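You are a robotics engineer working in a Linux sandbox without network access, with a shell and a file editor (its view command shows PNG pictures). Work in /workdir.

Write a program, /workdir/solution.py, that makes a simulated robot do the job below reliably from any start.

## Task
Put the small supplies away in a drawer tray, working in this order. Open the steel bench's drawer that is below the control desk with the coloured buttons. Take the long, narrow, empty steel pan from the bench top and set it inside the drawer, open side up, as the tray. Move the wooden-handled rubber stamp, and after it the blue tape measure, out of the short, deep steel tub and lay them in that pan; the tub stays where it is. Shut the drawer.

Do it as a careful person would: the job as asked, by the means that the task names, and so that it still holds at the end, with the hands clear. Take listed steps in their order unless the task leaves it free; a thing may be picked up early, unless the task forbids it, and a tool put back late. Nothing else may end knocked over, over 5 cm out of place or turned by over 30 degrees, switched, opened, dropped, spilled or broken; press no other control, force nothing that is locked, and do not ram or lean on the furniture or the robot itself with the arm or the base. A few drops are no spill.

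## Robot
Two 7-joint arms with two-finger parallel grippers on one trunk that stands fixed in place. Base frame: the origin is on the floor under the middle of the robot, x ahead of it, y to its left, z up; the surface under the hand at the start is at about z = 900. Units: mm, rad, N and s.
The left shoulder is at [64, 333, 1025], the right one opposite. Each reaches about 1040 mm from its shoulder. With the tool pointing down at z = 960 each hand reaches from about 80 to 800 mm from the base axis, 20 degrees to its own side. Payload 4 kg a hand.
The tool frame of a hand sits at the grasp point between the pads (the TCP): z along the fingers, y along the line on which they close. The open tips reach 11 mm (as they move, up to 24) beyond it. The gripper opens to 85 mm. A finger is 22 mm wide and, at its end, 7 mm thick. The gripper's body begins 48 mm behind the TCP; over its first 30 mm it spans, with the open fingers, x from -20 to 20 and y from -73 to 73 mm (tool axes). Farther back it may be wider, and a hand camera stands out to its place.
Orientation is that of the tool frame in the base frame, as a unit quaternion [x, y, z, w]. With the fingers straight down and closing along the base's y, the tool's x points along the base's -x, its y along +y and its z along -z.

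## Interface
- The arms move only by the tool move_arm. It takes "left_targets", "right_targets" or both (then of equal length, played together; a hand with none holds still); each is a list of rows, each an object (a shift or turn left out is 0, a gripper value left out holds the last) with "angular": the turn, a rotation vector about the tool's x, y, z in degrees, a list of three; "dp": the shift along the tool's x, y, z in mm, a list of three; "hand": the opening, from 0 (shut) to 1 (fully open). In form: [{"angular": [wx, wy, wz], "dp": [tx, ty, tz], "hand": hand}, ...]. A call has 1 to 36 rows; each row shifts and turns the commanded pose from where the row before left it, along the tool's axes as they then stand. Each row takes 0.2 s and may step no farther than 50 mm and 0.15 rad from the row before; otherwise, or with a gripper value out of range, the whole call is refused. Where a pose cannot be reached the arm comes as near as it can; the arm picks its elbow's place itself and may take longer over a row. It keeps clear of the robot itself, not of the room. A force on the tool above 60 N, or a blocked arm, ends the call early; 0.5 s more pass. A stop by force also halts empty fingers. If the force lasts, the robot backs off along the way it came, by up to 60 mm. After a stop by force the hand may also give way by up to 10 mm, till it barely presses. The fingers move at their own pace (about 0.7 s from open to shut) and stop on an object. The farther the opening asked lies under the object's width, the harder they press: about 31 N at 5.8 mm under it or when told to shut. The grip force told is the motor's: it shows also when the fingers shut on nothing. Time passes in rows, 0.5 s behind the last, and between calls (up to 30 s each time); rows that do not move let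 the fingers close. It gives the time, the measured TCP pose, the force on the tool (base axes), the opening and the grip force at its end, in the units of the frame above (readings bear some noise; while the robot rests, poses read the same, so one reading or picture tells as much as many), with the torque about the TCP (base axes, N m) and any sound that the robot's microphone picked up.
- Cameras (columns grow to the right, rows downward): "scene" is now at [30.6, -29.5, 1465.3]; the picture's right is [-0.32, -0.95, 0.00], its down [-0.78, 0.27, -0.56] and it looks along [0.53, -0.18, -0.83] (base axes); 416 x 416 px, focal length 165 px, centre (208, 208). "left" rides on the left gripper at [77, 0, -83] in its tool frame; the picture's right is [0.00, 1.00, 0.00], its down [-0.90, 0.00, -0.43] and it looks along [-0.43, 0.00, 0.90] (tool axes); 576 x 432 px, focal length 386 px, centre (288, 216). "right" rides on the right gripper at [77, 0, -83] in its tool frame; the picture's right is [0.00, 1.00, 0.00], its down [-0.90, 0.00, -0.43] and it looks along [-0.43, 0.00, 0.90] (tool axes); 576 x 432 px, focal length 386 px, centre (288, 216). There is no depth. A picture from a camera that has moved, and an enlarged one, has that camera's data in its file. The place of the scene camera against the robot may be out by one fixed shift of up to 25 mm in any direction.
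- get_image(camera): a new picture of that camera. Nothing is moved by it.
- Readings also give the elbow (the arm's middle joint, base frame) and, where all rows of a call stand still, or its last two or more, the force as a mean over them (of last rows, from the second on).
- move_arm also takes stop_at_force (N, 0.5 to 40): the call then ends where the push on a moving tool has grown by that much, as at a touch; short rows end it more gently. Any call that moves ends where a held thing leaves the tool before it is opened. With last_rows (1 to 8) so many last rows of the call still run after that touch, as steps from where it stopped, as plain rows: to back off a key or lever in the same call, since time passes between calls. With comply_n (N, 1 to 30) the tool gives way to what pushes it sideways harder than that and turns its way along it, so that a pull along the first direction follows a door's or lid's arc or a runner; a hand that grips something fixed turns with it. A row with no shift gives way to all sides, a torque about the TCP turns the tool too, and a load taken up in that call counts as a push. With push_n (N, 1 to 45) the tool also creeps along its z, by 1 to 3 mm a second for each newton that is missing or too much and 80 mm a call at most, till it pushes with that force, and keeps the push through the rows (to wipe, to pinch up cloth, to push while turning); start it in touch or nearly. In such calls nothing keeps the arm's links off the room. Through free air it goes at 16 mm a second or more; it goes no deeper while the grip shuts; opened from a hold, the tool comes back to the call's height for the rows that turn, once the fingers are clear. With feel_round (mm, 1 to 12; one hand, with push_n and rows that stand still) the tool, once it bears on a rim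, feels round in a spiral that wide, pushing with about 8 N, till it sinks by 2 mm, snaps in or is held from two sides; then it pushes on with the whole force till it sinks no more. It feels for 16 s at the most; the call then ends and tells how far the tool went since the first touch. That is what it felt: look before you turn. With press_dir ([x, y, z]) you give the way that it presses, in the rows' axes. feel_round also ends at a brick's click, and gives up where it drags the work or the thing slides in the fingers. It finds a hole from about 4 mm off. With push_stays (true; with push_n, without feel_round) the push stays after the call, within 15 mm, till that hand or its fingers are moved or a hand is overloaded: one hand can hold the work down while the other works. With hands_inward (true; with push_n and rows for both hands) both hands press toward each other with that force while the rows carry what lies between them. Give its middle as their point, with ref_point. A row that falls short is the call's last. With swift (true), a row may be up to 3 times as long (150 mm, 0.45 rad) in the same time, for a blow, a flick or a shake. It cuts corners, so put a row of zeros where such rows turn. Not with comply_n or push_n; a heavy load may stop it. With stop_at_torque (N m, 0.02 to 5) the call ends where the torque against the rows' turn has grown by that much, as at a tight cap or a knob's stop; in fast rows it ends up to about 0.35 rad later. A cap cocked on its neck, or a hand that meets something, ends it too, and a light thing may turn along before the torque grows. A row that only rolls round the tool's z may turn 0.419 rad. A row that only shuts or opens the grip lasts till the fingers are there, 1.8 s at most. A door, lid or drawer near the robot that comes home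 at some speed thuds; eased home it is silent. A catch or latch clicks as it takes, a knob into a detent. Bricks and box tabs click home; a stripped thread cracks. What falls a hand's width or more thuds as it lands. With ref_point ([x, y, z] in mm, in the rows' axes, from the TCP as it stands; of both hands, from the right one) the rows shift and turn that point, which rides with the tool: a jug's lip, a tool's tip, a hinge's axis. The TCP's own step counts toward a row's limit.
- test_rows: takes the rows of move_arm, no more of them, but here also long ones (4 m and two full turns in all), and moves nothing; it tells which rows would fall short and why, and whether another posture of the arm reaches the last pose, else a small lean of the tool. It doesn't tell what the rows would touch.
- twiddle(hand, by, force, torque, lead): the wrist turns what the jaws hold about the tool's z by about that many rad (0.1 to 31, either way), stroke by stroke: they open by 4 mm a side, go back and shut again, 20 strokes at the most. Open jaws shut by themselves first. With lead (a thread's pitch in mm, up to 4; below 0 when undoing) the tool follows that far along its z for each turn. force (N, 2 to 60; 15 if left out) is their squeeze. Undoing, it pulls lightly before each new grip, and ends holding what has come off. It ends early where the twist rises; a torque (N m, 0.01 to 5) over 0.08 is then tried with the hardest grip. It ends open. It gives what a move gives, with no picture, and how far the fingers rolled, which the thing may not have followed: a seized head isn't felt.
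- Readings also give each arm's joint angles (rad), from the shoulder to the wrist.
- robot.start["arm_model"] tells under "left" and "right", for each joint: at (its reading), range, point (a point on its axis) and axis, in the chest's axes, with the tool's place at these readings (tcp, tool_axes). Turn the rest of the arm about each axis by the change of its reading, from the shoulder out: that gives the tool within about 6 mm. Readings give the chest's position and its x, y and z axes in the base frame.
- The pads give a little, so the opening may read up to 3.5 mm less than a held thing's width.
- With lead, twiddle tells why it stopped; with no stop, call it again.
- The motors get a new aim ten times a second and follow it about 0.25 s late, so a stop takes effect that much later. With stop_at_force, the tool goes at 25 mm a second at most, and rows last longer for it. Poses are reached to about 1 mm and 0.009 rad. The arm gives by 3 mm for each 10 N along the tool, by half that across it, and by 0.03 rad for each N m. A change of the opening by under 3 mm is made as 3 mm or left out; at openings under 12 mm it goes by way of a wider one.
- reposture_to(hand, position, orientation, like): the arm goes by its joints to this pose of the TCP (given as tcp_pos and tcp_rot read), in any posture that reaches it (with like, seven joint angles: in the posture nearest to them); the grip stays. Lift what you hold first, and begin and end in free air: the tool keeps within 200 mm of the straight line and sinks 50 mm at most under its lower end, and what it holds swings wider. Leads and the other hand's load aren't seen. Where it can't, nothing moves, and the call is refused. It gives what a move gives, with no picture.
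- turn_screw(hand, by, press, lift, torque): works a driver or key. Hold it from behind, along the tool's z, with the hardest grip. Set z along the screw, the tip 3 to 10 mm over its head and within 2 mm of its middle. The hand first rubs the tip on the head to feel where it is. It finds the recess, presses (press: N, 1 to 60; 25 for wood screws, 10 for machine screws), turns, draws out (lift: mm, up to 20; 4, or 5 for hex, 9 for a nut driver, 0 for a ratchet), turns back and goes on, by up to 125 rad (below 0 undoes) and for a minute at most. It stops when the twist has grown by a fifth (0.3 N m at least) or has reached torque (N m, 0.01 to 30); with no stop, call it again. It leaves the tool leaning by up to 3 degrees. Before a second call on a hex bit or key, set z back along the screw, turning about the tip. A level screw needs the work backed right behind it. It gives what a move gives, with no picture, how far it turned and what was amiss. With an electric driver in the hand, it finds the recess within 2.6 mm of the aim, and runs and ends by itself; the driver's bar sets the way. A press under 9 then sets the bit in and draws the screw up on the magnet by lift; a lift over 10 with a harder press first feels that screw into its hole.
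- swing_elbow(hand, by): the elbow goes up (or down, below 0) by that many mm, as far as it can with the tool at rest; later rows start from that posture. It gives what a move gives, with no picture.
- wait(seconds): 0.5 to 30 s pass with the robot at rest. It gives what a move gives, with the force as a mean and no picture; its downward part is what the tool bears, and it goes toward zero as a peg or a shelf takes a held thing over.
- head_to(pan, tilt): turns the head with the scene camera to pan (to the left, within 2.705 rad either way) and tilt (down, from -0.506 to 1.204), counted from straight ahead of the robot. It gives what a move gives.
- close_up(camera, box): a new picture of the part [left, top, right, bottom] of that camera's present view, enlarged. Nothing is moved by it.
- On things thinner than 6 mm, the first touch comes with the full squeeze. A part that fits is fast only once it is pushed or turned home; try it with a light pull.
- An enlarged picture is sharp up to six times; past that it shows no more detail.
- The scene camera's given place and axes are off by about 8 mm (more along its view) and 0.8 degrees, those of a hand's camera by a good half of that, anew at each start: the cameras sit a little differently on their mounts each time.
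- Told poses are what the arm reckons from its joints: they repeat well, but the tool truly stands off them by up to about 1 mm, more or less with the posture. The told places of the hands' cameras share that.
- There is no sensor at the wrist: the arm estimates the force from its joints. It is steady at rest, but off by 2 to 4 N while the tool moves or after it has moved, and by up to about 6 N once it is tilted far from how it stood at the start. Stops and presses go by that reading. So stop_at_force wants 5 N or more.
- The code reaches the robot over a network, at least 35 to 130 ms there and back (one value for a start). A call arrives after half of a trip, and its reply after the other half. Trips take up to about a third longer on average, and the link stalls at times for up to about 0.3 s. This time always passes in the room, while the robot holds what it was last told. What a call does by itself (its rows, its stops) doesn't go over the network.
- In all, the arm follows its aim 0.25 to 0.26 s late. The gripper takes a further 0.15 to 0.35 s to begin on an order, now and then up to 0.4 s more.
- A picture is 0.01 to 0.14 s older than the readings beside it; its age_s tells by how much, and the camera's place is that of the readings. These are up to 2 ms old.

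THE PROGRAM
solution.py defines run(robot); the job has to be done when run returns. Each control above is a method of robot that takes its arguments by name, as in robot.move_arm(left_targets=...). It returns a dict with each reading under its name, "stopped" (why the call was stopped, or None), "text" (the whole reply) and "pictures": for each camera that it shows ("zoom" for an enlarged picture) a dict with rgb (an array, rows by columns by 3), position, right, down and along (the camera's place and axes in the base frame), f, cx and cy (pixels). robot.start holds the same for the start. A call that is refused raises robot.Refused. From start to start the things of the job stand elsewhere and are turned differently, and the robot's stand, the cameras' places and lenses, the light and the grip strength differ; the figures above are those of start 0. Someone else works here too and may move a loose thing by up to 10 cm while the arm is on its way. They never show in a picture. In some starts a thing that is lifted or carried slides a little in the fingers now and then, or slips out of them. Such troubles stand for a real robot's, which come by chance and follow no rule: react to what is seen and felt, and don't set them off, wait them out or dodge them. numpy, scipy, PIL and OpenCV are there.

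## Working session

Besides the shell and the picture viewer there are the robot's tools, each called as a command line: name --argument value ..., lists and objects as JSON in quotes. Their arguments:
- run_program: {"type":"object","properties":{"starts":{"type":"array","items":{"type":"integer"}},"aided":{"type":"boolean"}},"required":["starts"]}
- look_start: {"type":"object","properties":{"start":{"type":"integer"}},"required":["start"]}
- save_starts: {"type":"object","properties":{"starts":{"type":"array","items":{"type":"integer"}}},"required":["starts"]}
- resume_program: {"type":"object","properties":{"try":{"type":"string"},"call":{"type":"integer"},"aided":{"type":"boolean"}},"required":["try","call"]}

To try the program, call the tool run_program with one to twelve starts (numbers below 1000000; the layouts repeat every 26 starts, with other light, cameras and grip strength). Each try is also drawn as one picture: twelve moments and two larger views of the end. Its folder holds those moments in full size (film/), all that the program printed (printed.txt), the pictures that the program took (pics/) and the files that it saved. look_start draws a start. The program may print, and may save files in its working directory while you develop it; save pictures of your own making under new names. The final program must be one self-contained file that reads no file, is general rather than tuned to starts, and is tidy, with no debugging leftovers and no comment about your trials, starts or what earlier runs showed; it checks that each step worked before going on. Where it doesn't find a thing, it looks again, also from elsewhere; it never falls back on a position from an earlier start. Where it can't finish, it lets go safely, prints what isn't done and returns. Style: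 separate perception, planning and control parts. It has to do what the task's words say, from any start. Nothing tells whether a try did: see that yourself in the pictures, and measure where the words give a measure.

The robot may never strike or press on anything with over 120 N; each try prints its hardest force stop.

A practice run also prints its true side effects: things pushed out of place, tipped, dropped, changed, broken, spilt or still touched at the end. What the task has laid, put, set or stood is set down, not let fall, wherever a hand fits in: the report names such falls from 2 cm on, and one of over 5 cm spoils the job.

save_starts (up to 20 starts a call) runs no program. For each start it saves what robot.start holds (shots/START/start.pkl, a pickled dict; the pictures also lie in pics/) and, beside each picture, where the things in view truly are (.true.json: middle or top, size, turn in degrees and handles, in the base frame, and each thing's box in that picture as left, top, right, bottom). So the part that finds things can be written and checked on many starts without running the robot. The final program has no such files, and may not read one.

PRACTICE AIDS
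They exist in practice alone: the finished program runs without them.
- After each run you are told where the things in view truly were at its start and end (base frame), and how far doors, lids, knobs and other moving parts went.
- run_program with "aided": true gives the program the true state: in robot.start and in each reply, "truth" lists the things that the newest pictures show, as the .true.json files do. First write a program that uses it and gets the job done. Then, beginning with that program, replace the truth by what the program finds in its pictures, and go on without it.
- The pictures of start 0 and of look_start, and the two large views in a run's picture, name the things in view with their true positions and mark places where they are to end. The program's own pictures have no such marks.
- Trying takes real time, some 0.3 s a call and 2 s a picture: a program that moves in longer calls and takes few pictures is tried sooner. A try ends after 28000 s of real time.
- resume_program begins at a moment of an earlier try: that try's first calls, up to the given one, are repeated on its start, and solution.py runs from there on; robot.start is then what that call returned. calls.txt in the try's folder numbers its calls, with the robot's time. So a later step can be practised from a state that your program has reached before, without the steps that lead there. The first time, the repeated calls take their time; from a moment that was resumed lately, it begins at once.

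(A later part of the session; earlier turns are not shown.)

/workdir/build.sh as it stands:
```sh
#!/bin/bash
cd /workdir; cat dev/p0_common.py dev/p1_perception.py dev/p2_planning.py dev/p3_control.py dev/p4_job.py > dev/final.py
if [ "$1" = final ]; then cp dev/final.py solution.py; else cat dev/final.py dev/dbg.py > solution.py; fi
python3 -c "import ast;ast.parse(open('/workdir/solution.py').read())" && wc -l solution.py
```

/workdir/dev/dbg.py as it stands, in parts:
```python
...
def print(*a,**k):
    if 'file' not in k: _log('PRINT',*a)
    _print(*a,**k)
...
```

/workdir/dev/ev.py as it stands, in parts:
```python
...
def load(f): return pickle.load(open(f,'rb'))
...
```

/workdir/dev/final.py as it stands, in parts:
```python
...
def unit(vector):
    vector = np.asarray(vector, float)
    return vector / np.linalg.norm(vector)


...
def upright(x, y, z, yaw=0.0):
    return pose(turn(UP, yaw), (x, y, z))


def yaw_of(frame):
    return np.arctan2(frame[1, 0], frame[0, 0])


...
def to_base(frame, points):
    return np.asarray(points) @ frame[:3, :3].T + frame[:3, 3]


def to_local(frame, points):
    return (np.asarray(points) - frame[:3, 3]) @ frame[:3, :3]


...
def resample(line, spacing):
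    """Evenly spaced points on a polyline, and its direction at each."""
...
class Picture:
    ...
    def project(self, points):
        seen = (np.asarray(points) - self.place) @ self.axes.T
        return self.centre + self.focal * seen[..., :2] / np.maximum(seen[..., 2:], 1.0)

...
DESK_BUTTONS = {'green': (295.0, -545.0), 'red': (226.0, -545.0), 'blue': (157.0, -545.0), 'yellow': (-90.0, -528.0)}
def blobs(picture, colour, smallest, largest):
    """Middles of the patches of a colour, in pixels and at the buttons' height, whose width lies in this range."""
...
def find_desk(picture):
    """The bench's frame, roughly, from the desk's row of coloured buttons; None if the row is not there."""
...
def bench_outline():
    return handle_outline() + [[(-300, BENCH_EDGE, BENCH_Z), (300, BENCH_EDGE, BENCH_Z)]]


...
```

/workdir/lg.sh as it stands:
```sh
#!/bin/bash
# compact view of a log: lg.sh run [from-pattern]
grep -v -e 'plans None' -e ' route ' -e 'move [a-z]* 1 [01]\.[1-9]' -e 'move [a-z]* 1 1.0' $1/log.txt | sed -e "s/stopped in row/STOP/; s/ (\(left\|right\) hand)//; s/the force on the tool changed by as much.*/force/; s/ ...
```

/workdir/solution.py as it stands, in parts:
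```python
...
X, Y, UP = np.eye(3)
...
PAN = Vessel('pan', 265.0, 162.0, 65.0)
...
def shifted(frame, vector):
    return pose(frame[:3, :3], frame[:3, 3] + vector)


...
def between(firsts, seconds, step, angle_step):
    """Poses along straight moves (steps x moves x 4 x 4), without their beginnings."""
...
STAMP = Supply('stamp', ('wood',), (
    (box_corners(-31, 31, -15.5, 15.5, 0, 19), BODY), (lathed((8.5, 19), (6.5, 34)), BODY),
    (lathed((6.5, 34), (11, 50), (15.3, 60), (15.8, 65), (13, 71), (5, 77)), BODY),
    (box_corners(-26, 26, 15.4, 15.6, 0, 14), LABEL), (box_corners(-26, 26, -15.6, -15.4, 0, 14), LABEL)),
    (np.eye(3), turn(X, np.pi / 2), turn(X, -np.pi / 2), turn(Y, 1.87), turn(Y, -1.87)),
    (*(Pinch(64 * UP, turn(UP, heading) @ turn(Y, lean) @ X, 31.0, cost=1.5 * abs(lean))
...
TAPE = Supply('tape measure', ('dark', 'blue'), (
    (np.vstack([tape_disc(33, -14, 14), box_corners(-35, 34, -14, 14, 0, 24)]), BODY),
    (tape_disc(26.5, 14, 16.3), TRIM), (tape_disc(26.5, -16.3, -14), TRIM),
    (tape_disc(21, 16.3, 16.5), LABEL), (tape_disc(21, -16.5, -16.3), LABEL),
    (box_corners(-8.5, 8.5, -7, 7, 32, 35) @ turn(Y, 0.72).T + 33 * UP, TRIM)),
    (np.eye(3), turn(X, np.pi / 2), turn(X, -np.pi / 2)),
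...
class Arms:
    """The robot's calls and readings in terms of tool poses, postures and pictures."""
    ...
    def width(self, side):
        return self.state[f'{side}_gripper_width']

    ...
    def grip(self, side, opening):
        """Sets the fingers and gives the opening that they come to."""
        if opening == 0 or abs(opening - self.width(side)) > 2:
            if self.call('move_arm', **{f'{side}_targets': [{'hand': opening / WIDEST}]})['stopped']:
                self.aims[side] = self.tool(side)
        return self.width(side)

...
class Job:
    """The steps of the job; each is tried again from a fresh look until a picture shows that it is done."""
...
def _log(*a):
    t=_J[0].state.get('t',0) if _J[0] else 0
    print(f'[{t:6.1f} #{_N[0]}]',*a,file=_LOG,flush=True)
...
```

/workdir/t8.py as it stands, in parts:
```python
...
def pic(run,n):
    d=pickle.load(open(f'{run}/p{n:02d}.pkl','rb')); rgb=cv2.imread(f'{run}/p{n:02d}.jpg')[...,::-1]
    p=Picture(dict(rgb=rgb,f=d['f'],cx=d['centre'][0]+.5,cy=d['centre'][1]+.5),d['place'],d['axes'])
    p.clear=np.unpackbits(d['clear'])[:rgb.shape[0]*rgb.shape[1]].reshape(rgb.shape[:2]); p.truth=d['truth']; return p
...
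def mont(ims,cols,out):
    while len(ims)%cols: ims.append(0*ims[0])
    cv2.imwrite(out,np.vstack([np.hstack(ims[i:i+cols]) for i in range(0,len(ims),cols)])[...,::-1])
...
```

View /workdir/runs/018_start19/film.png

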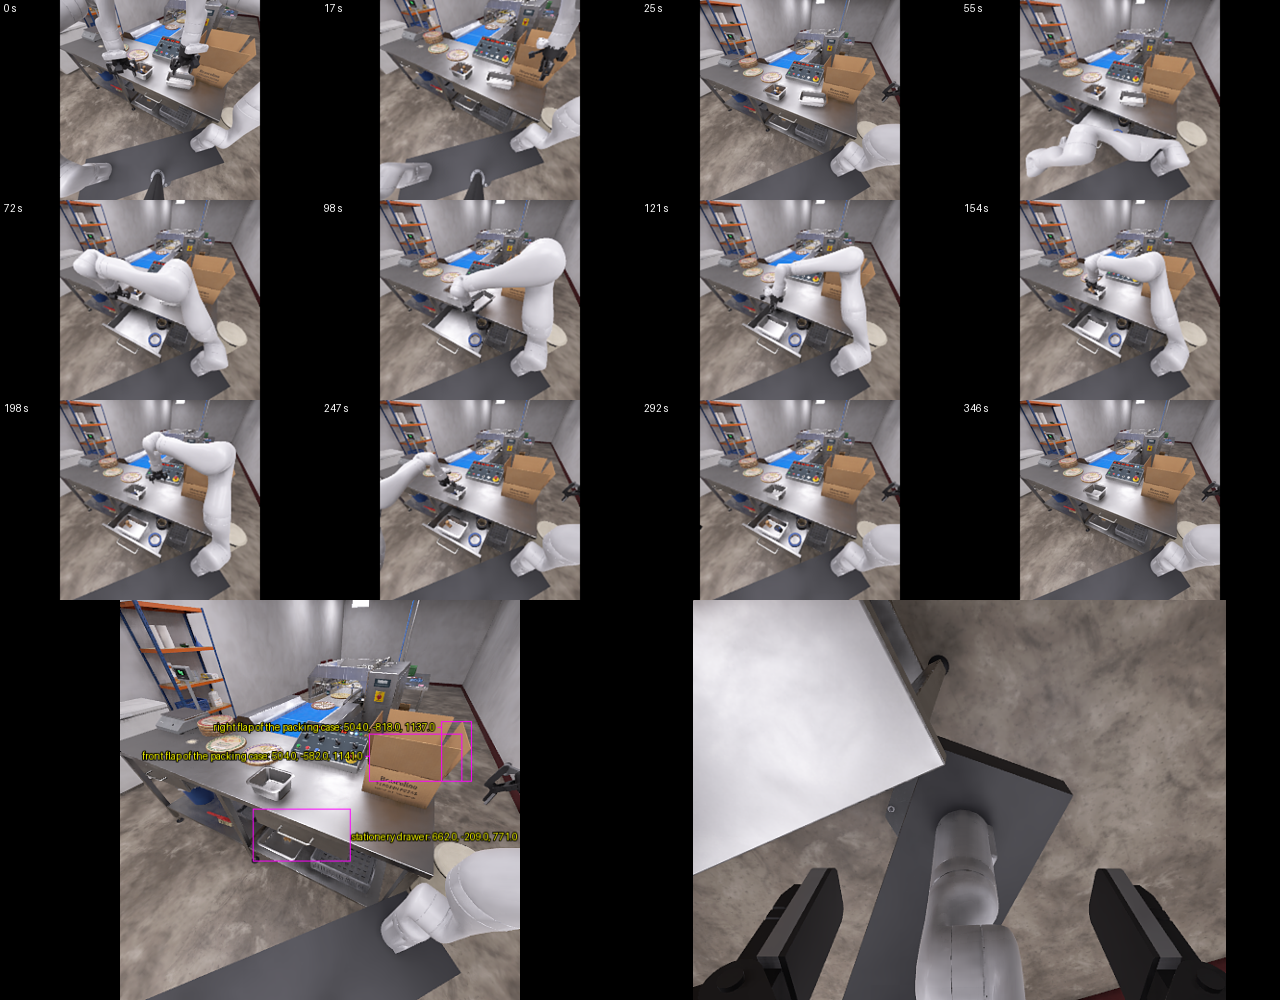

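```bash
cd /workdir && for d in runs/013_* runs/017_* runs/018_*; do python3 - $d <<'EOF'
import sys,re
L=open(sys.argv[1]+'/log.txt').read().split('\n')
for i,l in enumerate(L):
    if 'plans tape' in l and 'NONE' not in l:
        m=re.search(r'cost (\S+) \((\S+)\).*grip (\[[^]]*\]) tilt (\d+) w (\S+)',l)
        for j in range(i+1,min(i+25,len(L))):
            if 'plans tape' in L[j]: break
            g=re.search(r'w (\S+) g (\S+)',L[j])
            if g and float(g[1])>20:
                ws=[re.search(r' w (\S+)',x)[1] for x in L[j+1:j+5] if ' move ' in x]
                print(sys.argv[1][5:],m[1],m[3],'tilt',m[4],'w',m[5],'->',g[1],'g',g[2],ws,'SLIP' if 'held thing' in L[j+1]+L[j+2]+L[j+3] else ''); break
EOF
done
```

```text
017_start11 6.82 [818.0, -93.0, 977.0] tilt 30 w 32.5 -> 32.0 g 32.6 ['32.0', '32.0', '32.0', '32.0'] 
017_start12 5.80 [782.0, -59.0, 977.0] tilt 30 w 32.5 -> 32.0 g 32.0 ['32.0', '32.0', '32.0', '32.0'] 
017_start13 6.18 [819.0, -89.0, 977.0] tilt 34 w 32.5 -> 32.3 g 28.6 ['32.0', '32.0', '32.0', '32.0'] 
017_start14 5.32 [760.0, -68.0, 971.0] tilt 19 w 32.5 -> 31.9 g 26.6 ['31.9', '31.9', '31.9', '31.9'] 
017_start15 5.72 [788.0, -115.0, 978.0] tilt 26 w 32.5 -> 32.0 g 40.7 ['32.0', '32.0', '32.0', '32.0'] 
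017_start16 5.11 [752.0, -90.0, 971.0] tilt 19 w 32.5 -> 32.0 g 26.0 ['32.0', '32.0', '32.0', '32.0'] 
017_start17 5.30 [750.0, -87.0, 954.0] tilt 26 w 70.0 -> 69.7 g 24.9 ['69.7', '69.7', '69.7', '69.7'] 
017_start18 5.83 [782.0, -58.0, 977.0] tilt 30 w 32.5 -> 32.1 g 25.5 ['32.1', '32.1', '32.1', '32.1'] 
017_start2 4.96 [758.0, 2.0, 954.0] tilt 26 w 70.0 -> 69.6 g 43.3 ['69.6', '69.6', '69.6', '69.6'] 
017_start4 5.81 [780.0, -60.0, 977.0] tilt 30 w 32.5 -> 32.0 g 44.2 ['32.0', '32.0', '32.0', '32.0'] 
017_start6 1.37 [548.0, 222.0, 954.0] tilt 0 w 70.0 -> 68.8 g 23.2 ['68.8', '68.8', '68.8', '68.8'] 
017_start7 6.24 [817.0, -95.0, 977.0] tilt 30 w 32.5 -> 32.0 g 42.7 ['32.0', '32.0', '32.0', '32.0'] 
018_start19 4.42 [751.0, -16.0, 954.0] tilt 26 w 70.0 -> 69.7 g 31.5 ['18.8', '0.0'] SLIP
018_start19 5.11 [767.0, -20.0, 950.0] tilt 26 w 70.0 -> 71.7 g 32.1 ['71.7', '71.7', '71.7', '71.7'] 
018_start21 5.77 [782.0, -58.0, 977.0] tilt 30 w 32.5 -> 32.0 g 31.6 ['32.0', '32.0', '32.0', '32.0'] 
018_start22 3.47 [751.0, -17.0, 954.0] tilt 26 w 70.0 -> 69.6 g 29.3 ['69.6', '69.6', '69.6', '69.6'] 
018_start23 5.21 [757.0, -71.0, 978.0] tilt 26 w 32.5 -> 32.0 g 26.3 ['32.0', '32.0', '32.0', '32.0'] 
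018_start24 5.65 [784.0, -129.0, 978.0] tilt 26 w 32.5 -> 31.9 g 25.7 ['31.9', '31.9', '31.9', '31.9'] 
018_start25 5.28 [782.0, -129.0, 978.0] tilt 26 w 32.5 -> 32.0 g 39.3 ['32.0', '32.0', '32.0', '32.0'] 
018_start26 6.01 [817.0, -93.0, 977.0] tilt 30 w 32.5 -> 31.8 g 27.2 ['31.8', '31.8', '31.8', '31.8'] 
018_start27 5.21 [751.0, -89.0, 954.0] tilt 26 w 70.0 -> 69.7 g 33.0 ['68.4', '68.4', '68.4', '68.4'] 
018_start29 5.16 [751.0, -90.0, 971.0] tilt 19 w 32.5 -> 31.9 g 40.0 ['31.9', '31.9', '31.9', '31.9'] 
018_start30 5.90 [782.0, -57.0, 977.0] tilt 30 w 32.5 -> 32.0 g 40.0 ['32.0', '32.0', '32.0', '32.0'] 
018_start31 3.97 [717.0, -54.0, 954.0] tilt 19 w 70.0 -> 69.6 g 36.0 ['69.6', '69.6', '69.6', '69.6'] 
018_start34 6.06 [790.0, -38.0, 977.0] tilt 30 w 32.5 -> 32.0 g 27.5 ['32.0', '32.0', '32.0', '32.0'] 
```

```bash
cd /workdir && cat > dev/drop.py <<'EOF'

# ---------------- development only: lets each thing fall once early in its lift
_DROP={'todo':{PAN,STAMP,TAPE},'armed':None}
_pick=Job.pick
def pick(self,side,thing,stroke):
    _pick(self,side,thing,stroke)
    if thing in _DROP['todo']: _DROP['todo'].remove(thing); _DROP['armed']=thing
Job.pick=pick
_move=Arms.move
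def move(self,side,*targets,**k):
    if _DROP['armed'] is None: return _move(self,side,*targets,**k)
    thing,_DROP['armed']=_DROP['armed'],None
    a=self.aims[side]; rng=np.random.default_rng(int(abs(a[0,3])*1000)); rise=rng.uniform(28,48)
    P=between(a[None],targets[0][None],2,1)[:,0]; p=P[np.abs(P[:,2,3]-a[2,3]-rise).argmin()]
    _move(self,side,p,step=12); _log('DROP',thing.name,round(rise))
    self.grip(side,min(self.width(side)+(14 if thing is PAN else 7),85))
    _move(self,side,shifted(p,(45 if thing is PAN else 22)*UP),step=12); self.grip(side,0)
    return False
Arms.move=move
EOF
./build.sh && cat dev/drop.py >> solution.py
```

```text
1874 solution.py
```

run_program --starts '[37,38,39,40,41,46,48,56]' --aided true

```text
start 37: the program ran to its end; ended at 400 s after 205 calls; force stops 0; side effects: none; picture: runs/019_start37/film.png
truly, at the start (base frame, mm): stationery drawer middle [733.0, -280.0, 771.0], slid to 0.0 (shut 0.0, open 380.0); small steel pan middle [511.0, -410.0, 932.0], turned 33.0 degrees; rubber stamp middle [873.0, -138.0, 943.0], turned -135.0 degrees; small pan top [511.0, -410.0, 904.0], turned 33.0 degrees; tape measure middle [824.0, -88.0, 937.0], turned -135.0 degrees; front flap of the packing case middle [575.0, -653.0, 1141.0], turned to 100.0 degrees (shut 0.0, open 125.0)
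truly, at the end (base frame, mm): stationery drawer middle [733.0, -280.0, 771.0], slid to -0.0 (shut 0.0, open 380.0); small steel pan middle [779.0, -214.0, 767.0], turned 45.0 degrees; rubber stamp middle [820.0, -173.0, 778.0], turned -137.0 degrees; tape measure middle [745.0, -249.0, 772.0], turned -135.0 degrees; front flap of the packing case middle [575.0, -653.0, 1141.0], turned to 100.0 degrees (shut 0.0, open 125.0)
truly, parts that move: stationery drawer slides from 0 (shut) to 380 (open) mm: 0 at the start, 0 to 334.9 on the way, -0 at the end; front flap of the packing case turns from 0 (shut) to 125 (open) degrees: 100 at the start, 100 to 100 on the way, 100 at the end; left flap of the packing case turns from 0 (shut) to 125 (open) degrees: 100 at the start, 100 to 100 on the way, 100 at the end; emergency stop slides from 0 (shut) to 9 (open) mm: 0 at the start, 0 to 0 on the way, 0 at the end; reset button slides from 0 (shut) to 5 (open) mm: -0 at the start, -0 to -0 on the way, -0 at the end; stop button slides from 0 (shut) to 5 (open) mm: -0 at the start, -0 to -0 on the way, -0 at the end; jog button slides from 0 (shut) to 5 (open) mm: -0 at the start, -0 to -0 on the way, -0 at the end; start button slides from 0 (shut) to 5 (open) mm: -0 at the start, -0 to -0 on the way, -0 at the end
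Trying again, as the pan slipped out.
Trying again, as the stamp slipped out.
Trying again, as the tape measure slipped out.
wall 572s cpu 57s pics 40

start 38: the program ran to its end; ended at 80 s after 47 calls; force stops 0; side effects: none; picture: runs/019_start38/film.png
truly, at the start (base frame, mm): stationery drawer middle [697.0, -245.0, 771.0], slid to 0.0 (shut 0.0, open 380.0); small steel pan middle [700.0, -303.0, 932.0], turned 137.0 degrees; rubber stamp middle [838.0, -102.0, 943.0], turned -135.0 degrees; small pan top [700.0, -303.0, 904.0], turned 137.0 degrees; tape measure middle [788.0, -53.0, 937.0], turned -135.0 degrees; front flap of the packing case middle [540.0, -617.0, 1141.0], turned to 100.0 degrees (shut 0.0, open 125.0)
truly, at the end (base frame, mm): stationery drawer middle [697.0, -245.0, 771.0], slid to 0.0 (shut 0.0, open 380.0); small steel pan middle [700.0, -303.0, 932.0], turned 137.0 degrees; rubber stamp middle [838.0, -102.0, 943.0], turned -135.0 degrees; small pan top [700.0, -303.0, 904.0], turned 137.0 degrees; tape measure middle [788.0, -53.0, 937.0], turned -135.0 degrees; front flap of the packing case middle [540.0, -617.0, 1141.0], turned to 100.0 degrees (shut 0.0, open 125.0)
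truly, parts that move: stationery drawer slides from 0 (shut) to 380 (open) mm: 0 at the start, 0 to 0 on the way, 0 at the end; front flap of the packing case turns from 0 (shut) to 125 (open) degrees: 100 at the start, 100 to 100 on the way, 100 at the end; right flap of the packing case turns from 0 (shut) to 125 (open) degrees: 100 at the start, 100 to 100 on the way, 100 at the end
Trying again, as the handle was missed.
Trying again, as it is out of reach or hemmed in.
Trying again, as it is out of reach or hemmed in.
Trying again, as it is out of reach or hemmed in.
Trying again, as it is out of reach or hemmed in.
Trying again, as it is out of reach or hemmed in.
Stopped, as it is out of reach or hemmed in. Not done: open the drawer, set the pan in the drawer, lay the stamp in the pan, lay the tape measure in the pan, shut the drawer.
wall 116s cpu 14s pics 14

start 39: the program ran to its end; ended at 89 s after 46 calls; force stops 0; side effects: none; picture: runs/019_start39/film.png
truly, at the start (base frame, mm): stationery drawer middle [733.0, -280.0, 771.0], slid to 0.0 (shut 0.0, open 380.0); small steel pan middle [600.0, -404.0, 932.0], turned -112.0 degrees; rubber stamp middle [873.0, -138.0, 943.0], turned -135.0 degrees; small pan top [600.0, -404.0, 904.0], turned -112.0 degrees; tape measure middle [824.0, -88.0, 937.0], turned -135.0 degrees; front flap of the packing case middle [575.0, -653.0, 1141.0], turned to 100.0 degrees (shut 0.0, open 125.0)
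truly, at the end (base frame, mm): stationery drawer middle [733.0, -280.0, 771.0], slid to 0.0 (shut 0.0, open 380.0); small steel pan middle [600.0, -404.0, 932.0], turned -112.0 degrees; rubber stamp middle [873.0, -138.0, 943.0], turned -135.0 degrees; tape measure middle [824.0, -88.0, 937.0], turned -135.0 degrees; front flap of the packing case middle [575.0, -653.0, 1141.0], turned to 100.0 degrees (shut 0.0, open 125.0)
truly, parts that move: stationery drawer slides from 0 (shut) to 380 (open) mm: 0 at the start, 0 to 0 on the way, 0 at the end; front flap of the packing case turns from 0 (shut) to 125 (open) degrees: 100 at the start, 100 to 100 on the way, 100 at the end; left flap of the packing case turns from 0 (shut) to 125 (open) degrees: 100 at the start, 100 to 100 on the way, 100 at the end; right flap of the packing case turns from 0 (shut) to 125 (open) degrees: 100 at the start, 100 to 100 on the way, 100 at the end
Trying again, as the handle was missed.
Trying again, as it is out of reach or hemmed in.
Trying again, as it is out of reach or hemmed in.
Trying again, as it is out of reach or hemmed in.
Trying again, as it is out of reach or hemmed in.
Trying again, as it is out of reach or hemmed in.
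Stopped, as it is out of reach or hemmed in. Not done: open the drawer, set the pan in the drawer, lay the stamp in the pan, lay the tape measure in the pan, shut the drawer.
wall 125s cpu 14s pics 12

start 40: the program ran to its end; ended at 425 s after 223 calls; force stops 0; side effects: none; picture: runs/019_start40/film.png
truly, at the start (base frame, mm): stationery drawer middle [662.0, -280.0, 771.0], slid to 0.0 (shut 0.0, open 380.0); small steel pan middle [585.0, -272.0, 932.0], turned -34.0 degrees; rubber stamp middle [803.0, -138.0, 943.0], turned -135.0 degrees; small pan top [585.0, -272.0, 904.0], turned -34.0 degrees; tape measure middle [753.0, -88.0, 937.0], turned -135.0 degrees; front flap of the packing case middle [504.0, -653.0, 1141.0], turned to 100.0 degrees (shut 0.0, open 125.0)
truly, at the end (base frame, mm): stationery drawer middle [662.0, -280.0, 771.0], slid to 0.0 (shut 0.0, open 380.0); small steel pan middle [713.0, -208.0, 767.0], turned 45.0 degrees; rubber stamp middle [753.0, -167.0, 778.0], turned -134.0 degrees; tape measure middle [672.0, -246.0, 772.0], turned 45.0 degrees; front flap of the packing case middle [504.0, -653.0, 1141.0], turned to 100.0 degrees (shut 0.0, open 125.0)
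truly, parts that move: stationery drawer slides from 0 (shut) to 380 (open) mm: 0 at the start, 0 to 281.1 on the way, 0 at the end; front flap of the packing case turns from 0 (shut) to 125 (open) degrees: 100 at the start, 100 to 100 on the way, 100 at the end; reset button slides from 0 (shut) to 5 (open) mm: -0 at the start, -0 to -0 on the way, -0 at the end; jog button slides from 0 (shut) to 5 (open) mm: -0 at the start, -0 to -0 on the way, -0 at the end; stop button slides from 0 (shut) to 5 (open) mm: -0 at the start, -0 to -0 on the way, -0 at the end; count zero button slides from 0 (shut) to 5 (open) mm: -0 at the start, -0 to -0 on the way, -0 at the end; left flap of the packing case turns from 0 (shut) to 125 (open) degrees: 100 at the start, 100 to 100 on the way, 100 at the end; emergency stop slides from 0 (shut) to 9 (open) mm: 0 at the start, 0 to 0 on the way, 0 at the end
Trying again, as the pan is not where it was.
Trying again, as the pan slipped out.
Trying again, as the stamp slipped out.
Trying again, as the tape measure slipped out.
wall 611s cpu 68s pics 44

start 41: the program ran to its end; ended at 456 s after 241 calls; force stops 0; side effects: none; picture: runs/019_start41/film.png
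truly, at the start (base frame, mm): stationery drawer middle [697.0, -315.0, 771.0], slid to 0.0 (shut 0.0, open 380.0); small steel pan middle [641.0, -418.0, 932.0], turned -125.0 degrees; rubber stamp middle [838.0, -173.0, 943.0], turned -135.0 degrees; small pan top [641.0, -418.0, 904.0], turned -125.0 degrees; tape measure middle [788.0, -123.0, 937.0], turned -135.0 degrees
truly, at the end (base frame, mm): stationery drawer middle [697.0, -315.0, 771.0], slid to 0.0 (shut 0.0, open 380.0); small steel pan middle [803.0, -311.0, 767.0], turned -135.0 degrees; rubber stamp middle [844.0, -270.0, 778.0], turned -136.0 degrees; tape measure middle [767.0, -347.0, 772.0], turned -135.0 degrees; front flap of the packing case middle [540.0, -688.0, 1141.0], turned to 100.0 degrees (shut 0.0, open 125.0)
truly, parts that move: stationery drawer slides from 0 (shut) to 380 (open) mm: 0 at the start, 0 to 333.3 on the way, 0 at the end; front flap of the packing case turns from 0 (shut) to 125 (open) degrees: 100 at the start, 100 to 100 on the way, 100 at the end; reset button slides from 0 (shut) to 5 (open) mm: -0 at the start, -0 to -0 on the way, -0 at the end; jog button slides from 0 (shut) to 5 (open) mm: -0 at the start, -0 to -0 on the way, -0 at the end; stop button slides from 0 (shut) to 5 (open) mm: -0 at the start, -0 to -0 on the way, -0 at the end; count zero button slides from 0 (shut) to 5 (open) mm: -0 at the start, -0 to -0 on the way, -0 at the end; left flap of the packing case turns from 0 (shut) to 125 (open) degrees: 100 at the start, 100 to 100 on the way, 100 at the end; emergency stop slides from 0 (shut) to 9 (open) mm: 0 at the start, 0 to 0 on the way, 0 at the end
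Trying again, as the pan is not where it was.
Trying again, as the pan slipped out.
Trying again, as the pan is not where it was.
Trying again, as the pan is not where it was.
Trying again, as the pan is not where it was.
Trying again, as the stamp slipped out.
Trying again, as the tape measure slipped out.
wall 682s cpu 79s pics 51

start 46: the program ran to its end; ended at 380 s after 196 calls; force stops 0; side effects: none; picture: runs/019_start46/film.png
truly, at the start (base frame, mm): stationery drawer middle [810.0, 132.0, 771.0], slid to 0.0 (shut 0.0, open 380.0); small steel pan middle [834.0, 64.0, 932.0], turned -28.0 degrees; rubber stamp middle [668.0, 273.0, 943.0], turned -45.0 degrees; small pan top [834.0, 64.0, 904.0], turned -28.0 degrees; tape measure middle [619.0, 223.0, 937.0], turned -45.0 degrees; scrap tub middle [643.0, 248.0, 940.0], turned -45.0 degrees
truly, at the end (base frame, mm): stationery drawer middle [810.0, 132.0, 771.0], slid to -0.0 (shut 0.0, open 380.0); small steel pan middle [813.0, 229.0, 767.0], turned -46.0 degrees; rubber stamp middle [777.0, 268.0, 778.0], turned -45.0 degrees; tape measure middle [849.0, 191.0, 772.0], turned -135.0 degrees
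truly, parts that move: stationery drawer slides from 0 (shut) to 380 (open) mm: 0 at the start, 0 to 338.5 on the way, -0 at the end; front flap of the packing case turns from 0 (shut) to 125 (open) degrees: 100 at the start, 100 to 100 on the way, 100 at the end; emergency stop slides from 0 (shut) to 9 (open) mm: 0 at the start, 0 to 0 on the way, 0 at the end; count zero button slides from 0 (shut) to 5 (open) mm: -0 at the start, -0 to -0 on the way, -0 at the end; left flap of the packing case turns from 0 (shut) to 125 (open) degrees: 100 at the start, 100 to 100 on the way, 100 at the end; jog button slides from 0 (shut) to 5 (open) mm: -0 at the start, -0 to -0 on the way, -0 at the end; reset button slides from 0 (shut) to 5 (open) mm: -0 at the start, -0 to -0 on the way, -0 at the end; stop button slides from 0 (shut) to 5 (open) mm: -0 at the start, -0 to -0 on the way, -0 at the end
Trying again, as the pan slipped out.
Trying again, as the stamp slipped out.
Trying again, as the tape measure slipped out.
wall 557s cpu 65s pics 42

start 48: the program ran to its end; ended at 423 s after 214 calls; force stops 0; side effects: none; picture: runs/019_start48/film.png
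truly, at the start (base frame, mm): stationery drawer middle [662.0, -209.0, 771.0], slid to 0.0 (shut 0.0, open 380.0); small steel pan middle [567.0, -225.0, 932.0], turned -48.0 degrees; rubber stamp middle [803.0, -67.0, 943.0], turned -135.0 degrees; small pan top [567.0, -225.0, 904.0], turned -48.0 degrees; tape measure middle [753.0, -17.0, 937.0], turned -135.0 degrees; front flap of the packing case middle [504.0, -582.0, 1141.0], turned to 100.0 degrees (shut 0.0, open 125.0); scrap tub middle [778.0, -42.0, 940.0], turned -135.0 degrees
truly, at the end (base frame, mm): stationery drawer middle [662.0, -209.0, 771.0], slid to -0.0 (shut 0.0, open 380.0); small steel pan middle [700.0, -153.0, 767.0], turned 45.0 degrees; rubber stamp middle [741.0, -113.0, 778.0], turned -134.0 degrees; tape measure middle [664.0, -191.0, 772.0], turned -89.0 degrees; front flap of the packing case middle [504.0, -582.0, 1141.0], turned to 100.0 degrees (shut 0.0, open 125.0); right flap of the packing case middle [504.0, -818.0, 1137.0], turned to 100.0 degrees (shut 0.0, open 125.0)
truly, parts that move: stationery drawer slides from 0 (shut) to 380 (open) mm: 0 at the start, 0 to 284.5 on the way, -0 at the end; front flap of the packing case turns from 0 (shut) to 125 (open) degrees: 100 at the start, 100 to 100 on the way, 100 at the end; left flap of the packing case turns from 0 (shut) to 125 (open) degrees: 100 at the start, 100 to 100 on the way, 100 at the end; right flap of the packing case turns from 0 (shut) to 125 (open) degrees: 100 at the start, 100 to 100 on the way, 100 at the end; reset button slides from 0 (shut) to 5 (open) mm: -0 at the start, -0 to -0 on the way, -0 at the end; emergency stop slides from 0 (shut) to 9 (open) mm: 0 at the start, 0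 to 0 on the way, 0 at the end; count zero button slides from 0 (shut) to 5 (open) mm: -0 at the start, -0 to -0 on the way, -0 at the end; mode switch turns from 0 (shut) to 100 (open) degrees: -0 at the start, -0 to -0 on the way, -0 at the end
Trying again, as the pan slipped out.
Trying again, as the stamp slipped out.
Trying again, as the tape measure slipped out.
wall 608s cpu 62s pics 41

start 56: the program ran to its end; ended at 392 s after 205 calls; force stops 0; side effects: none; picture: runs/019_start56/film.png
truly, at the start (base frame, mm): stationery drawer middle [697.0, -245.0, 771.0], slid to 0.0 (shut 0.0, open 380.0); small steel pan middle [598.0, -358.0, 932.0], turned -152.0 degrees; rubber stamp middle [838.0, -102.0, 943.0], turned -135.0 degrees; small pan top [598.0, -358.0, 904.0], turned -152.0 degrees; tape measure middle [788.0, -53.0, 937.0], turned -135.0 degrees; scrap tub middle [813.0, -78.0, 940.0], turned -135.0 degrees
truly, at the end (base frame, mm): stationery drawer middle [697.0, -245.0, 771.0], slid to -0.0 (shut 0.0, open 380.0); small steel pan middle [731.0, -189.0, 767.0], turned -135.0 degrees; rubber stamp middle [772.0, -147.0, 778.0], turned -137.0 degrees; tape measure middle [695.0, -226.0, 772.0], turned -44.0 degrees; front flap of the packing case middle [540.0, -617.0, 1141.0], turned to 100.0 degrees (shut 0.0, open 125.0)
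truly, parts that move: stationery drawer slides from 0 (shut) to 380 (open) mm: 0 at the start, 0 to 329.7 on the way, -0 at the end; front flap of the packing case turns from 0 (shut) to 125 (open) degrees: 100 at the start, 100 to 100 on the way, 100 at the end; right flap of the packing case turns from 0 (shut) to 125 (open) degrees: 100 at the start, 100 to 100 on the way, 100 at the end; left flap of the packing case turns from 0 (shut) to 125 (open) degrees: 100 at the start, 100 to 100 on the way, 100 at the end; emergency stop slides from 0 (shut) to 9 (open) mm: 0 at the start, 0 to 0 on the way, 0 at the end; count zero button slides from 0 (shut) to 5 (open) mm: -0 at the start, -0 to -0 on the way, -0 at the end; mode switch turns from 0 (shut) to 100 (open) degrees: -0 at the start, -0 to -0 on the way, -0 at the end; jog button slides from 0 (shut) to 5 (open) mm: -0 at the start, -0 to -0 on the way, -0 at the end
Trying again, as the pan slipped out.
Trying again, as the stamp slipped out.
Trying again, as the tape measure slipped out.
wall 567s cpu 62s pics 41
```

```bash
cd /workdir && for s in 38 39; do echo == $s; ./lg.sh runs/019_start$s 200 | head -34; done; echo; ./lg.sh runs/019_start41 190 | grep -e 'outline pan' -e PRINT -e 'plans pan' -e DROP | head -30
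```

```text
== 38
[  24.0 #12] desk 2 ([503.7, -104.9], (44.9))
[  25.6 #15] outline tub [4] score 0.57 [792.2, -69.9, 900.0]  1.9s
[  25.6 #15] outline pan [4] score 0.56 [678.3, -294.7, 900.0] err [-21.7, 8.3, 0.5] yaw -0.6 tilt 0/0 2.3s
[  35.2 #18] outline bench [5] score 0.62 [503.1, -85.0, 0.0] err [-24.7, 60.1] yaw -1.12 now 0.0 0.6s
[  35.2 #18] outline bench [5] score 0.62 [503.1, -85.0, 0.0] err [-24.7, 60.1] yaw -1.12 now 0.0 0.5s
[  40.6 #21] outline bench [6] score 0.64 [560.9, -109.4, 0.0] err [-1.1, 2.0] yaw -2.86 now 0.0 0.6s
[  40.6 #21] outline bench [5, 6] score 0.45 [503.0, -84.8, 0.0] err [-24.6, 60.2] yaw -0.37 now 0.0 0.6s
[  40.6 #21] plans drawer 360 14 right cost 1.18 (0.18) grip [501.0, -83.0, 793.0] tilt 41 w 12.0 end [330.0, 91.0, 793.0] gap 11.2 0.3s
[  51.3 #26]   move right 3  {sf: 12} tcp [501.2, -83.7, 792.7] F [0.5, -0.1, 2.2] w 34.4  
[  52.8 #27]   move right 1 0.0 tcp [501.1, -83.6, 792.8] F [0.2, -0.1, 2.2] w 0.0 g 18.2  
[  55.7 #29]   move right 5  tcp [470.8, -52.4, 841.7] F [1.6, -0.7, 1.8] w 32.0  
[  55.7 #29] PRINT Trying again, as the handle was missed.
[  60.1 #32] outline handle [7] score 0.50 [552.9, -122.2, 0.0] err [-15.8, -1.5] yaw 1.03 now 0.0 0.1s
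[  60.1 #32] plans drawer 360 NONE 0.6s
[  60.1 #32] PRINT Trying again, as it is out of reach or hemmed in.
[  62.6 #34] outline handle [8] score 0.64 [547.8, -115.1, 0.0] err [-14.3, 7.1] yaw 0.05 now 0.0 0.1s
[  62.6 #34] plans drawer 360 NONE 0.6s
[  62.6 #34] PRINT Trying again, as it is out of reach or hemmed in.
[  64.5 #36] outline handle [9] score 0.44 [583.9, -168.0, 0.0] err [-26.3, -55.8] yaw -0.16 now 0.0 0.1s
[  64.5 #36] plans drawer 360 NONE 0.7s
[  64.5 #36] PRINT Trying again, as it is out of reach or hemmed in.
[  66.9 #38] outline handle [10] score 0.48 [562.0, -149.3, 0.0] err [-28.5, -27.1] yaw 0.10 now 0.0 0.1s
[  66.9 #38] plans drawer 360 NONE 0.7s
[  66.9 #38] PRINT Trying again, as it is out of reach or hemmed in.
[  69.0 #40] outline handle [11] score 0.38 [554.0, -122.2, 0.0] err [-15.0, -2.2] yaw -1.07 now 0.0 0.1s
[  70.8 #42] outline handle [12] score 0.67 [585.9, -154.4, 0.0] err [-15.2, -47.6] yaw 0.21 now 0.0 0.1s
[  70.8 #42] plans drawer 360 NONE 0.7s
[  70.8 #42] PRINT Trying again, as it is out of reach or hemmed in.
[  73.3 #44] outline handle [13] score 0.58 [559.3, -126.9, 0.0] err [-14.6, -9.3] yaw -0.88 now 0.0 0.1s
[  73.3 #44] PRINT Stopped, as it is out of reach or hemmed in. Not done: open the drawer, set the pan in the drawer, lay the stamp in the pan, lay the tape measure in the pan, shut the drawer.
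== 39
[   0.0 #2] desk 1 ([531.4, -111.9], (44.1))
[   8.8 #5]   reposture left [-0.452, -0.023, 0.288, 1.333, -0.016, 1.836, 0.599] None
[  24.6 #14] outline tub [3] score 0.41 [825.5, -105.7, 900.0]  1.9s
[  24.6 #14] outline pan [3] score 0.39 [584.5, -384.9, 900.0] err [-15.5, 19.1, 0.5] yaw 0.1 tilt 0/0 2.4s
[  34.3 #17] outline bench [4] score 0.65 [553.8, -87.9, 0.0] err [9.8, 72.3] yaw 0.40 now 0.0 0.6s
[  34.3 #17] outline bench [4] score 0.65 [553.8, -87.9, 0.0] err [9.8, 72.3] yaw 0.40 now 0.0 0.5s
[  37.6 #19] outline bench [5] score 0.49 [615.4, -28.6, 0.0] err [95.3, 70.7] yaw -1.50 now 0.0 0.6s
[  37.6 #19] outline bench [4, 5] score 0.48 [549.2, -93.3, 0.0] err [2.8, 71.8] yaw -1.08 now 0.0 0.7s
[  37.6 #19] plans drawer 360 12 right cost 1.38 (0.58) grip [576.0, -64.0, 793.0] tilt 41 w 12.0 end [361.0, 160.0, 793.0] gap 11.2 0.4s
[  54.2 #26]   move right 3  {sf: 12} tcp [576.7, -64.0, 792.7] F [-2.1, -0.5, 2.3] w 33.9  
[  55.6 #27]   move right 1 0.0 tcp [576.3, -63.7, 792.9] F [-1.9, -1.0, 1.9] w 0.0 g 24.9  
[  58.6 #29]   move right 5  tcp [546.2, -33.1, 842.4] F [-1.1, -0.7, -0.4] w 31.8  
[  58.6 #29] PRINT Trying again, as the handle was missed.
[  68.3 #34] outline handle [6] score 0.67 [597.7, -146.4, 0.0] err [-0.5, -0.1] yaw -1.13 now 0.0 0.1s
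[  68.3 #34] plans drawer 360 NONE 0.6s
[  68.3 #34] PRINT Trying again, as it is out of reach or hemmed in.
[  70.5 #36] outline handle [7] score 0.73 [593.2, -146.0, 0.0] err [-3.4, 3.4] yaw -1.98 now 0.0 0.1s
[  70.5 #36] plans drawer 360 NONE 0.6s
[  70.5 #36] PRINT Trying again, as it is out of reach or hemmed in.
[  70.5 #37] outline handle [8] score 0.71 [595.2, -144.5, 0.0] err [-0.9, 3.1] yaw -2.18 now 0.0 0.1s
[  70.5 #37] plans drawer 360 NONE 0.6s
[  70.5 #37] PRINT Trying again, as it is out of reach or hemmed in.
[  70.5 #38] outline handle [9] score 0.73 [594.3, -145.7, 0.0] err [-2.4, 2.8] yaw -1.60 now 0.0 0.1s
[  70.5 #38] plans drawer 360 NONE 0.6s
[  70.5 #38] PRINT Trying again, as it is out of reach or hemmed in.
[  70.5 #39] outline handle [10] score 0.72 [594.3, -145.2, 0.0] err [-2.1, 3.1] yaw -1.66 now 0.0 0.1s
[  70.5 #39] plans drawer 360 NONE 0.7s
[  70.5 #39] PRINT Trying again, as it is out of reach or hemmed in.
[  70.5 #40] outline handle [11] score 0.72 [594.5, -145.6, 0.0] err [-2.2, 2.8] yaw -1.76 now 0.0 0.1s
[  70.5 #40] PRINT Stopped, as it is out of reach or hemmed in. Not done: open the drawer, set the pan in the drawer, lay the stamp in the pan, lay the tape measure in the pan, shut the drawer.

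[  22.9 #13] outline pan [3] score 0.40 [655.5, -441.4, 900.0] err [14.5, -23.4, 0.5] yaw 0.7 tilt 0/0 2.4s
[  80.7 #42] outline pan [8] score 0.94 [641.8, -417.6, 900.0] err [0.8, 0.4, 0.5] yaw -0.0 tilt 0/0 1.1s
[  80.7 #42] plans pan 2520 20 right cost 1.72 (1.16) grip [589.0, -380.0, 937.0] tilt 18 w 13.0 end [522.0, -30.0, 772.0] gap 7.9 1.0s
[  86.8 #46] outline pan [9] score 0.88 [725.7, -412.1, 900.0] err [-0.3, -1.1, -0.5] yaw 0.6 tilt 0/0 0.3s
[  88.1 #47] PRINT Trying again, as the pan is not where it was.
[  92.2 #50] outline pan [10] score 0.92 [726.3, -410.4, 900.0] err [0.3, 0.6, -0.5] yaw -0.2 tilt 0/0 1.1s
[  92.2 #50] plans pan 1440 19 right cost 3.16 (2.36) grip [674.0, -373.0, 937.0] tilt 18 w 13.0 end [522.0, -30.0, 772.0] gap 7.0 1.5s
[  99.0 #54] outline pan [11] score 0.81 [726.0, -412.2, 900.0] err [-0.0, -1.2, -0.5] yaw 0.0 tilt 0/0 0.3s
[ 101.7 #56] outline pan [12] score 0.80 [729.8, -406.1, 900.0] err [3.8, 4.9, -0.5] yaw 0.5 tilt 0/0 0.3s
[ 108.6 #59] DROP pan 43
[ 113.7 #63] PRINT Trying again, as the pan slipped out.
[ 122.9 #69] outline pan [13] score 0.90 [732.8, -419.8, 900.0] err [1.8, 0.2, 0.5] yaw 0.6 tilt 0/0 1.1s
[ 122.9 #69] plans pan 1368 18 right cost 3.30 (2.36) grip [680.0, -382.0, 937.0] tilt 18 w 13.0 end [522.0, -30.0, 772.0] gap 7.0 1.9s
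[ 131.3 #74] outline pan [14] score 0.80 [731.3, -421.6, 900.0] err [0.3, -1.6, 0.5] yaw 0.2 tilt 0/0 0.3s
[ 134.0 #76] outline pan [15] score 0.81 [736.9, -412.6, 900.0] err [5.9, 7.4, 0.5] yaw 0.6 tilt 0/0 0.3s
[ 135.8 #77] PRINT Trying again, as the pan is not where it was.
[ 140.0 #80] outline pan [16] score 0.91 [732.3, -419.3, 900.0] err [1.3, 0.7, 0.5] yaw 0.5 tilt 0/0 1.0s
[ 140.0 #80] plans pan 1368 18 right cost 3.19 (2.36) grip [680.0, -382.0, 937.0] tilt 18 w 13.0 end [522.0, -30.0, 772.0] gap 7.0 1.9s
[ 147.2 #84] outline pan [17] score 0.81 [731.4, -420.0, 900.0] err [0.4, -0.0, 0.5] yaw 0.3 tilt 0/0 0.3s
[ 149.9 #86] outline pan [18] score 0.81 [737.1, -412.9, 900.0] err [6.1, 7.1, 0.5] yaw 0.6 tilt 0/0 0.3s
[ 151.8 #87] PRINT Trying again, as the pan is not where it was.
[ 156.0 #90] outline pan [19] score 0.90 [732.2, -419.4, 900.0] err [1.2, 0.6, 0.5] yaw 0.6 tilt 0/0 1.1s
[ 156.0 #90] plans pan 1368 19 right cost 3.19 (2.36) grip [680.0, -382.0, 937.0] tilt 18 w 13.0 end [522.0, -30.0, 772.0] gap 7.0 1.9s
[ 163.2 #94] outline pan [20] score 0.82 [731.6, -420.7, 900.0] err [0.6, -0.7, 0.5] yaw 0.3 tilt 0/0 0.3s
[ 165.9 #96] outline pan [21] score 0.81 [737.1, -413.1, 900.0] err [6.1, 6.9, 0.5] yaw 0.6 tilt 0/0 0.3s
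[ 167.8 #97] PRINT Trying again, as the pan is not where it was.
[ 172.0 #100] outline pan [22] score 0.90 [732.1, -419.3, 900.0] err [1.1, 0.7, 0.5] yaw 0.6 tilt 0/0 1.1s
[ 172.0 #100] plans pan 1368 19 right cost 3.19 (2.36) grip [680.0, -382.0, 937.0] tilt 18 w 13.0 end [522.0, -30.0, 772.0] gap 7.0 2.0s
[ 179.4 #104] outline pan [23] score 0.82 [731.3, -420.1, 900.0] err [0.3, -0.1, 0.5] yaw 0.3 tilt 0/0 0.3s
[ 182.1 #106] outline pan [24] score 0.79 [734.4, -416.9, 900.0] err [3.4, 3.1, 0.5] yaw 0.8 tilt 0/0 0.3s
```

```bash
cd /workdir && cat > t10.py <<'EOF'
exec(open('t8.py').read().split("if __name__")[0])
def true_bench(p):
    d=p.truth['stationery drawer']; n=unit(d['axis']); return upright(*d['handles'][0][:2],0,np.arctan2(n[1],n[0])-np.pi/2)
def dots(p,im,frame,lines,col):
    for l in lines:
        for q in p.project(to_base(frame,resample(l,7)[0])): cv2.circle(im,tuple(int(round(v)) for v in np.clip(q,-1e4,1e4)),1,col,-1)
if __name__=='__main__':
  ims=[]
  for run,ns in (('019_start38',[5,6]),('019_start39',[4,5])):
    run='runs/'+run; F=pickle.load(open(run+'/fits.pkl','rb'))
    for n in ns:
        p=pic(run,n); im=p.rgb.copy(); c=[c for c in F if c[0]=='bench' and c[1]==[n]][0]
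        dots(p,im,c[5],bench_outline(),(255,0,0)); dots(p,im,true_bench(p),bench_outline(),(0,255,0)); ims.append(im)
  mont(ims,2,'v/a.png')
EOF
python3 t10.py
```

```text
(no output)
```

View /workdir/v/a.png

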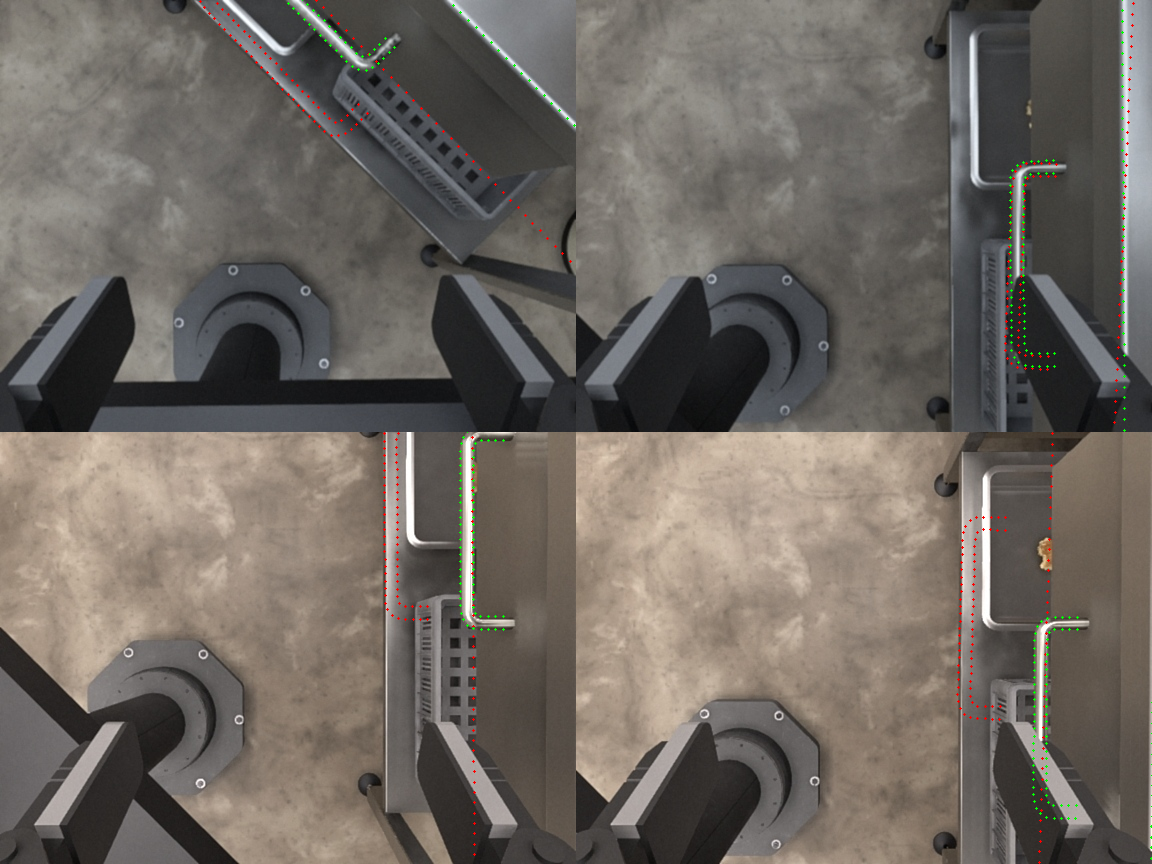

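```bash
cd /workdir && cat > t11.py <<'EOF'
exec(open('t10.py').read().split("if __name__")[0])
import re
R=[]
for run in sorted(glob.glob('runs/01[2-9]_*')):
    try: L=open(run+'/log.txt').read()
    except Exception: continue
    m=re.search(r'desk (\d+) \(',L)
    if not m: continue
    p=pic(run,int(m[1]))
    if 'stationery drawer' not in p.truth: continue
    T=true_bench(p); f=find_desk(p)
    if f is None: print(run,'none'); continue
    sp={c:np.array([s for _,s in blobs(p,c,6,110)]) for c in DESK_BUTTONS}
    pts={c:sp[c][np.linalg.norm(sp[c][:,:2]-to_base(f,(*DESK_BUTTONS[c],0))[:2],axis=1).argmin()] for c in sp}
    sc=np.linalg.norm(pts['green']-pts['yellow'])/np.linalg.norm(np.subtract(DESK_BUTTONS['green'],DESK_BUTTONS['yellow']))
    mid=(pts['green']+pts['yellow'])/2; g=shifted(f,(mid-p.place)*(1/sc-1)*[1,1,0])
    b=re.findall(r'outline bench \[\d+, [^]]*\] score (\S+)',L)
    R.append([*to_local(T,f[:3,3])[:2],*to_local(T,g[:3,3])[:2],np.degrees(yaw_of(f)-yaw_of(T)),sc*100,float(b[-1])*100 if b else 0])
R=np.array(R); np.set_printoptions(linewidth=200,suppress=True)
print(len(R)); print('mean',R.mean(0).round(1)); print('sd',R.std(0).round(1)); print('min',R.min(0).round(1)); print('max',R.max(0).round(1)); print(np.sort(R[:,-1]))
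EOF
python3 t11.py
```

```text
Traceback (most recent call last):
  File "/workdir/t11.py", line 1, in <module>
    exec(open('t10.py').read().split("if __name__")[0])
    ~~~~^^^^^^^^^^^^^^^^^^^^^^^^^^^^^^^^^^^^^^^^^^^^^^^
  File "<string>", line 1
    exec(open('t8.py').read().split("
                                    ^
SyntaxError: unterminated string literal (detected at line 1)
```

```bash
cd /workdir && python3 - <<'EOF'
a=open('t8.py').read().split("if __name__")[0]; b=open('t10.py').read().split('\n',1)[1].split("if __name__")[0]
open('h.py','w').write(a+b)
s=open('t11.py').read().split('\n',1)[1]; open('t11.py','w').write("exec(open('h.py').read())\n"+s)
EOF
python3 t11.py
```

```text
43
mean [-16.6  16.2  -6.2 -27.6  -0.7  95.7  70.4]
sd [21.3 21.6 26.9 33.5  1.1  4.   9.7]
min [ -65.4  -44.2  -75.  -112.7   -3.5   86.    36. ]
max [ 30.2  70.8  44.3  24.6   1.9 102.6  83. ]
[36. 45. 48. 58. 61. 62. 63. 64. 65. 65. 67. 67. 68. 69. 69. 70. 71. 71. 71. 71. 72. 73. 73. 73. 74. 74. 74. 75. 75. 75. 75. 75. 77. 77. 77. 77. 81. 81. 81. 81. 82. 83. 83.]
```

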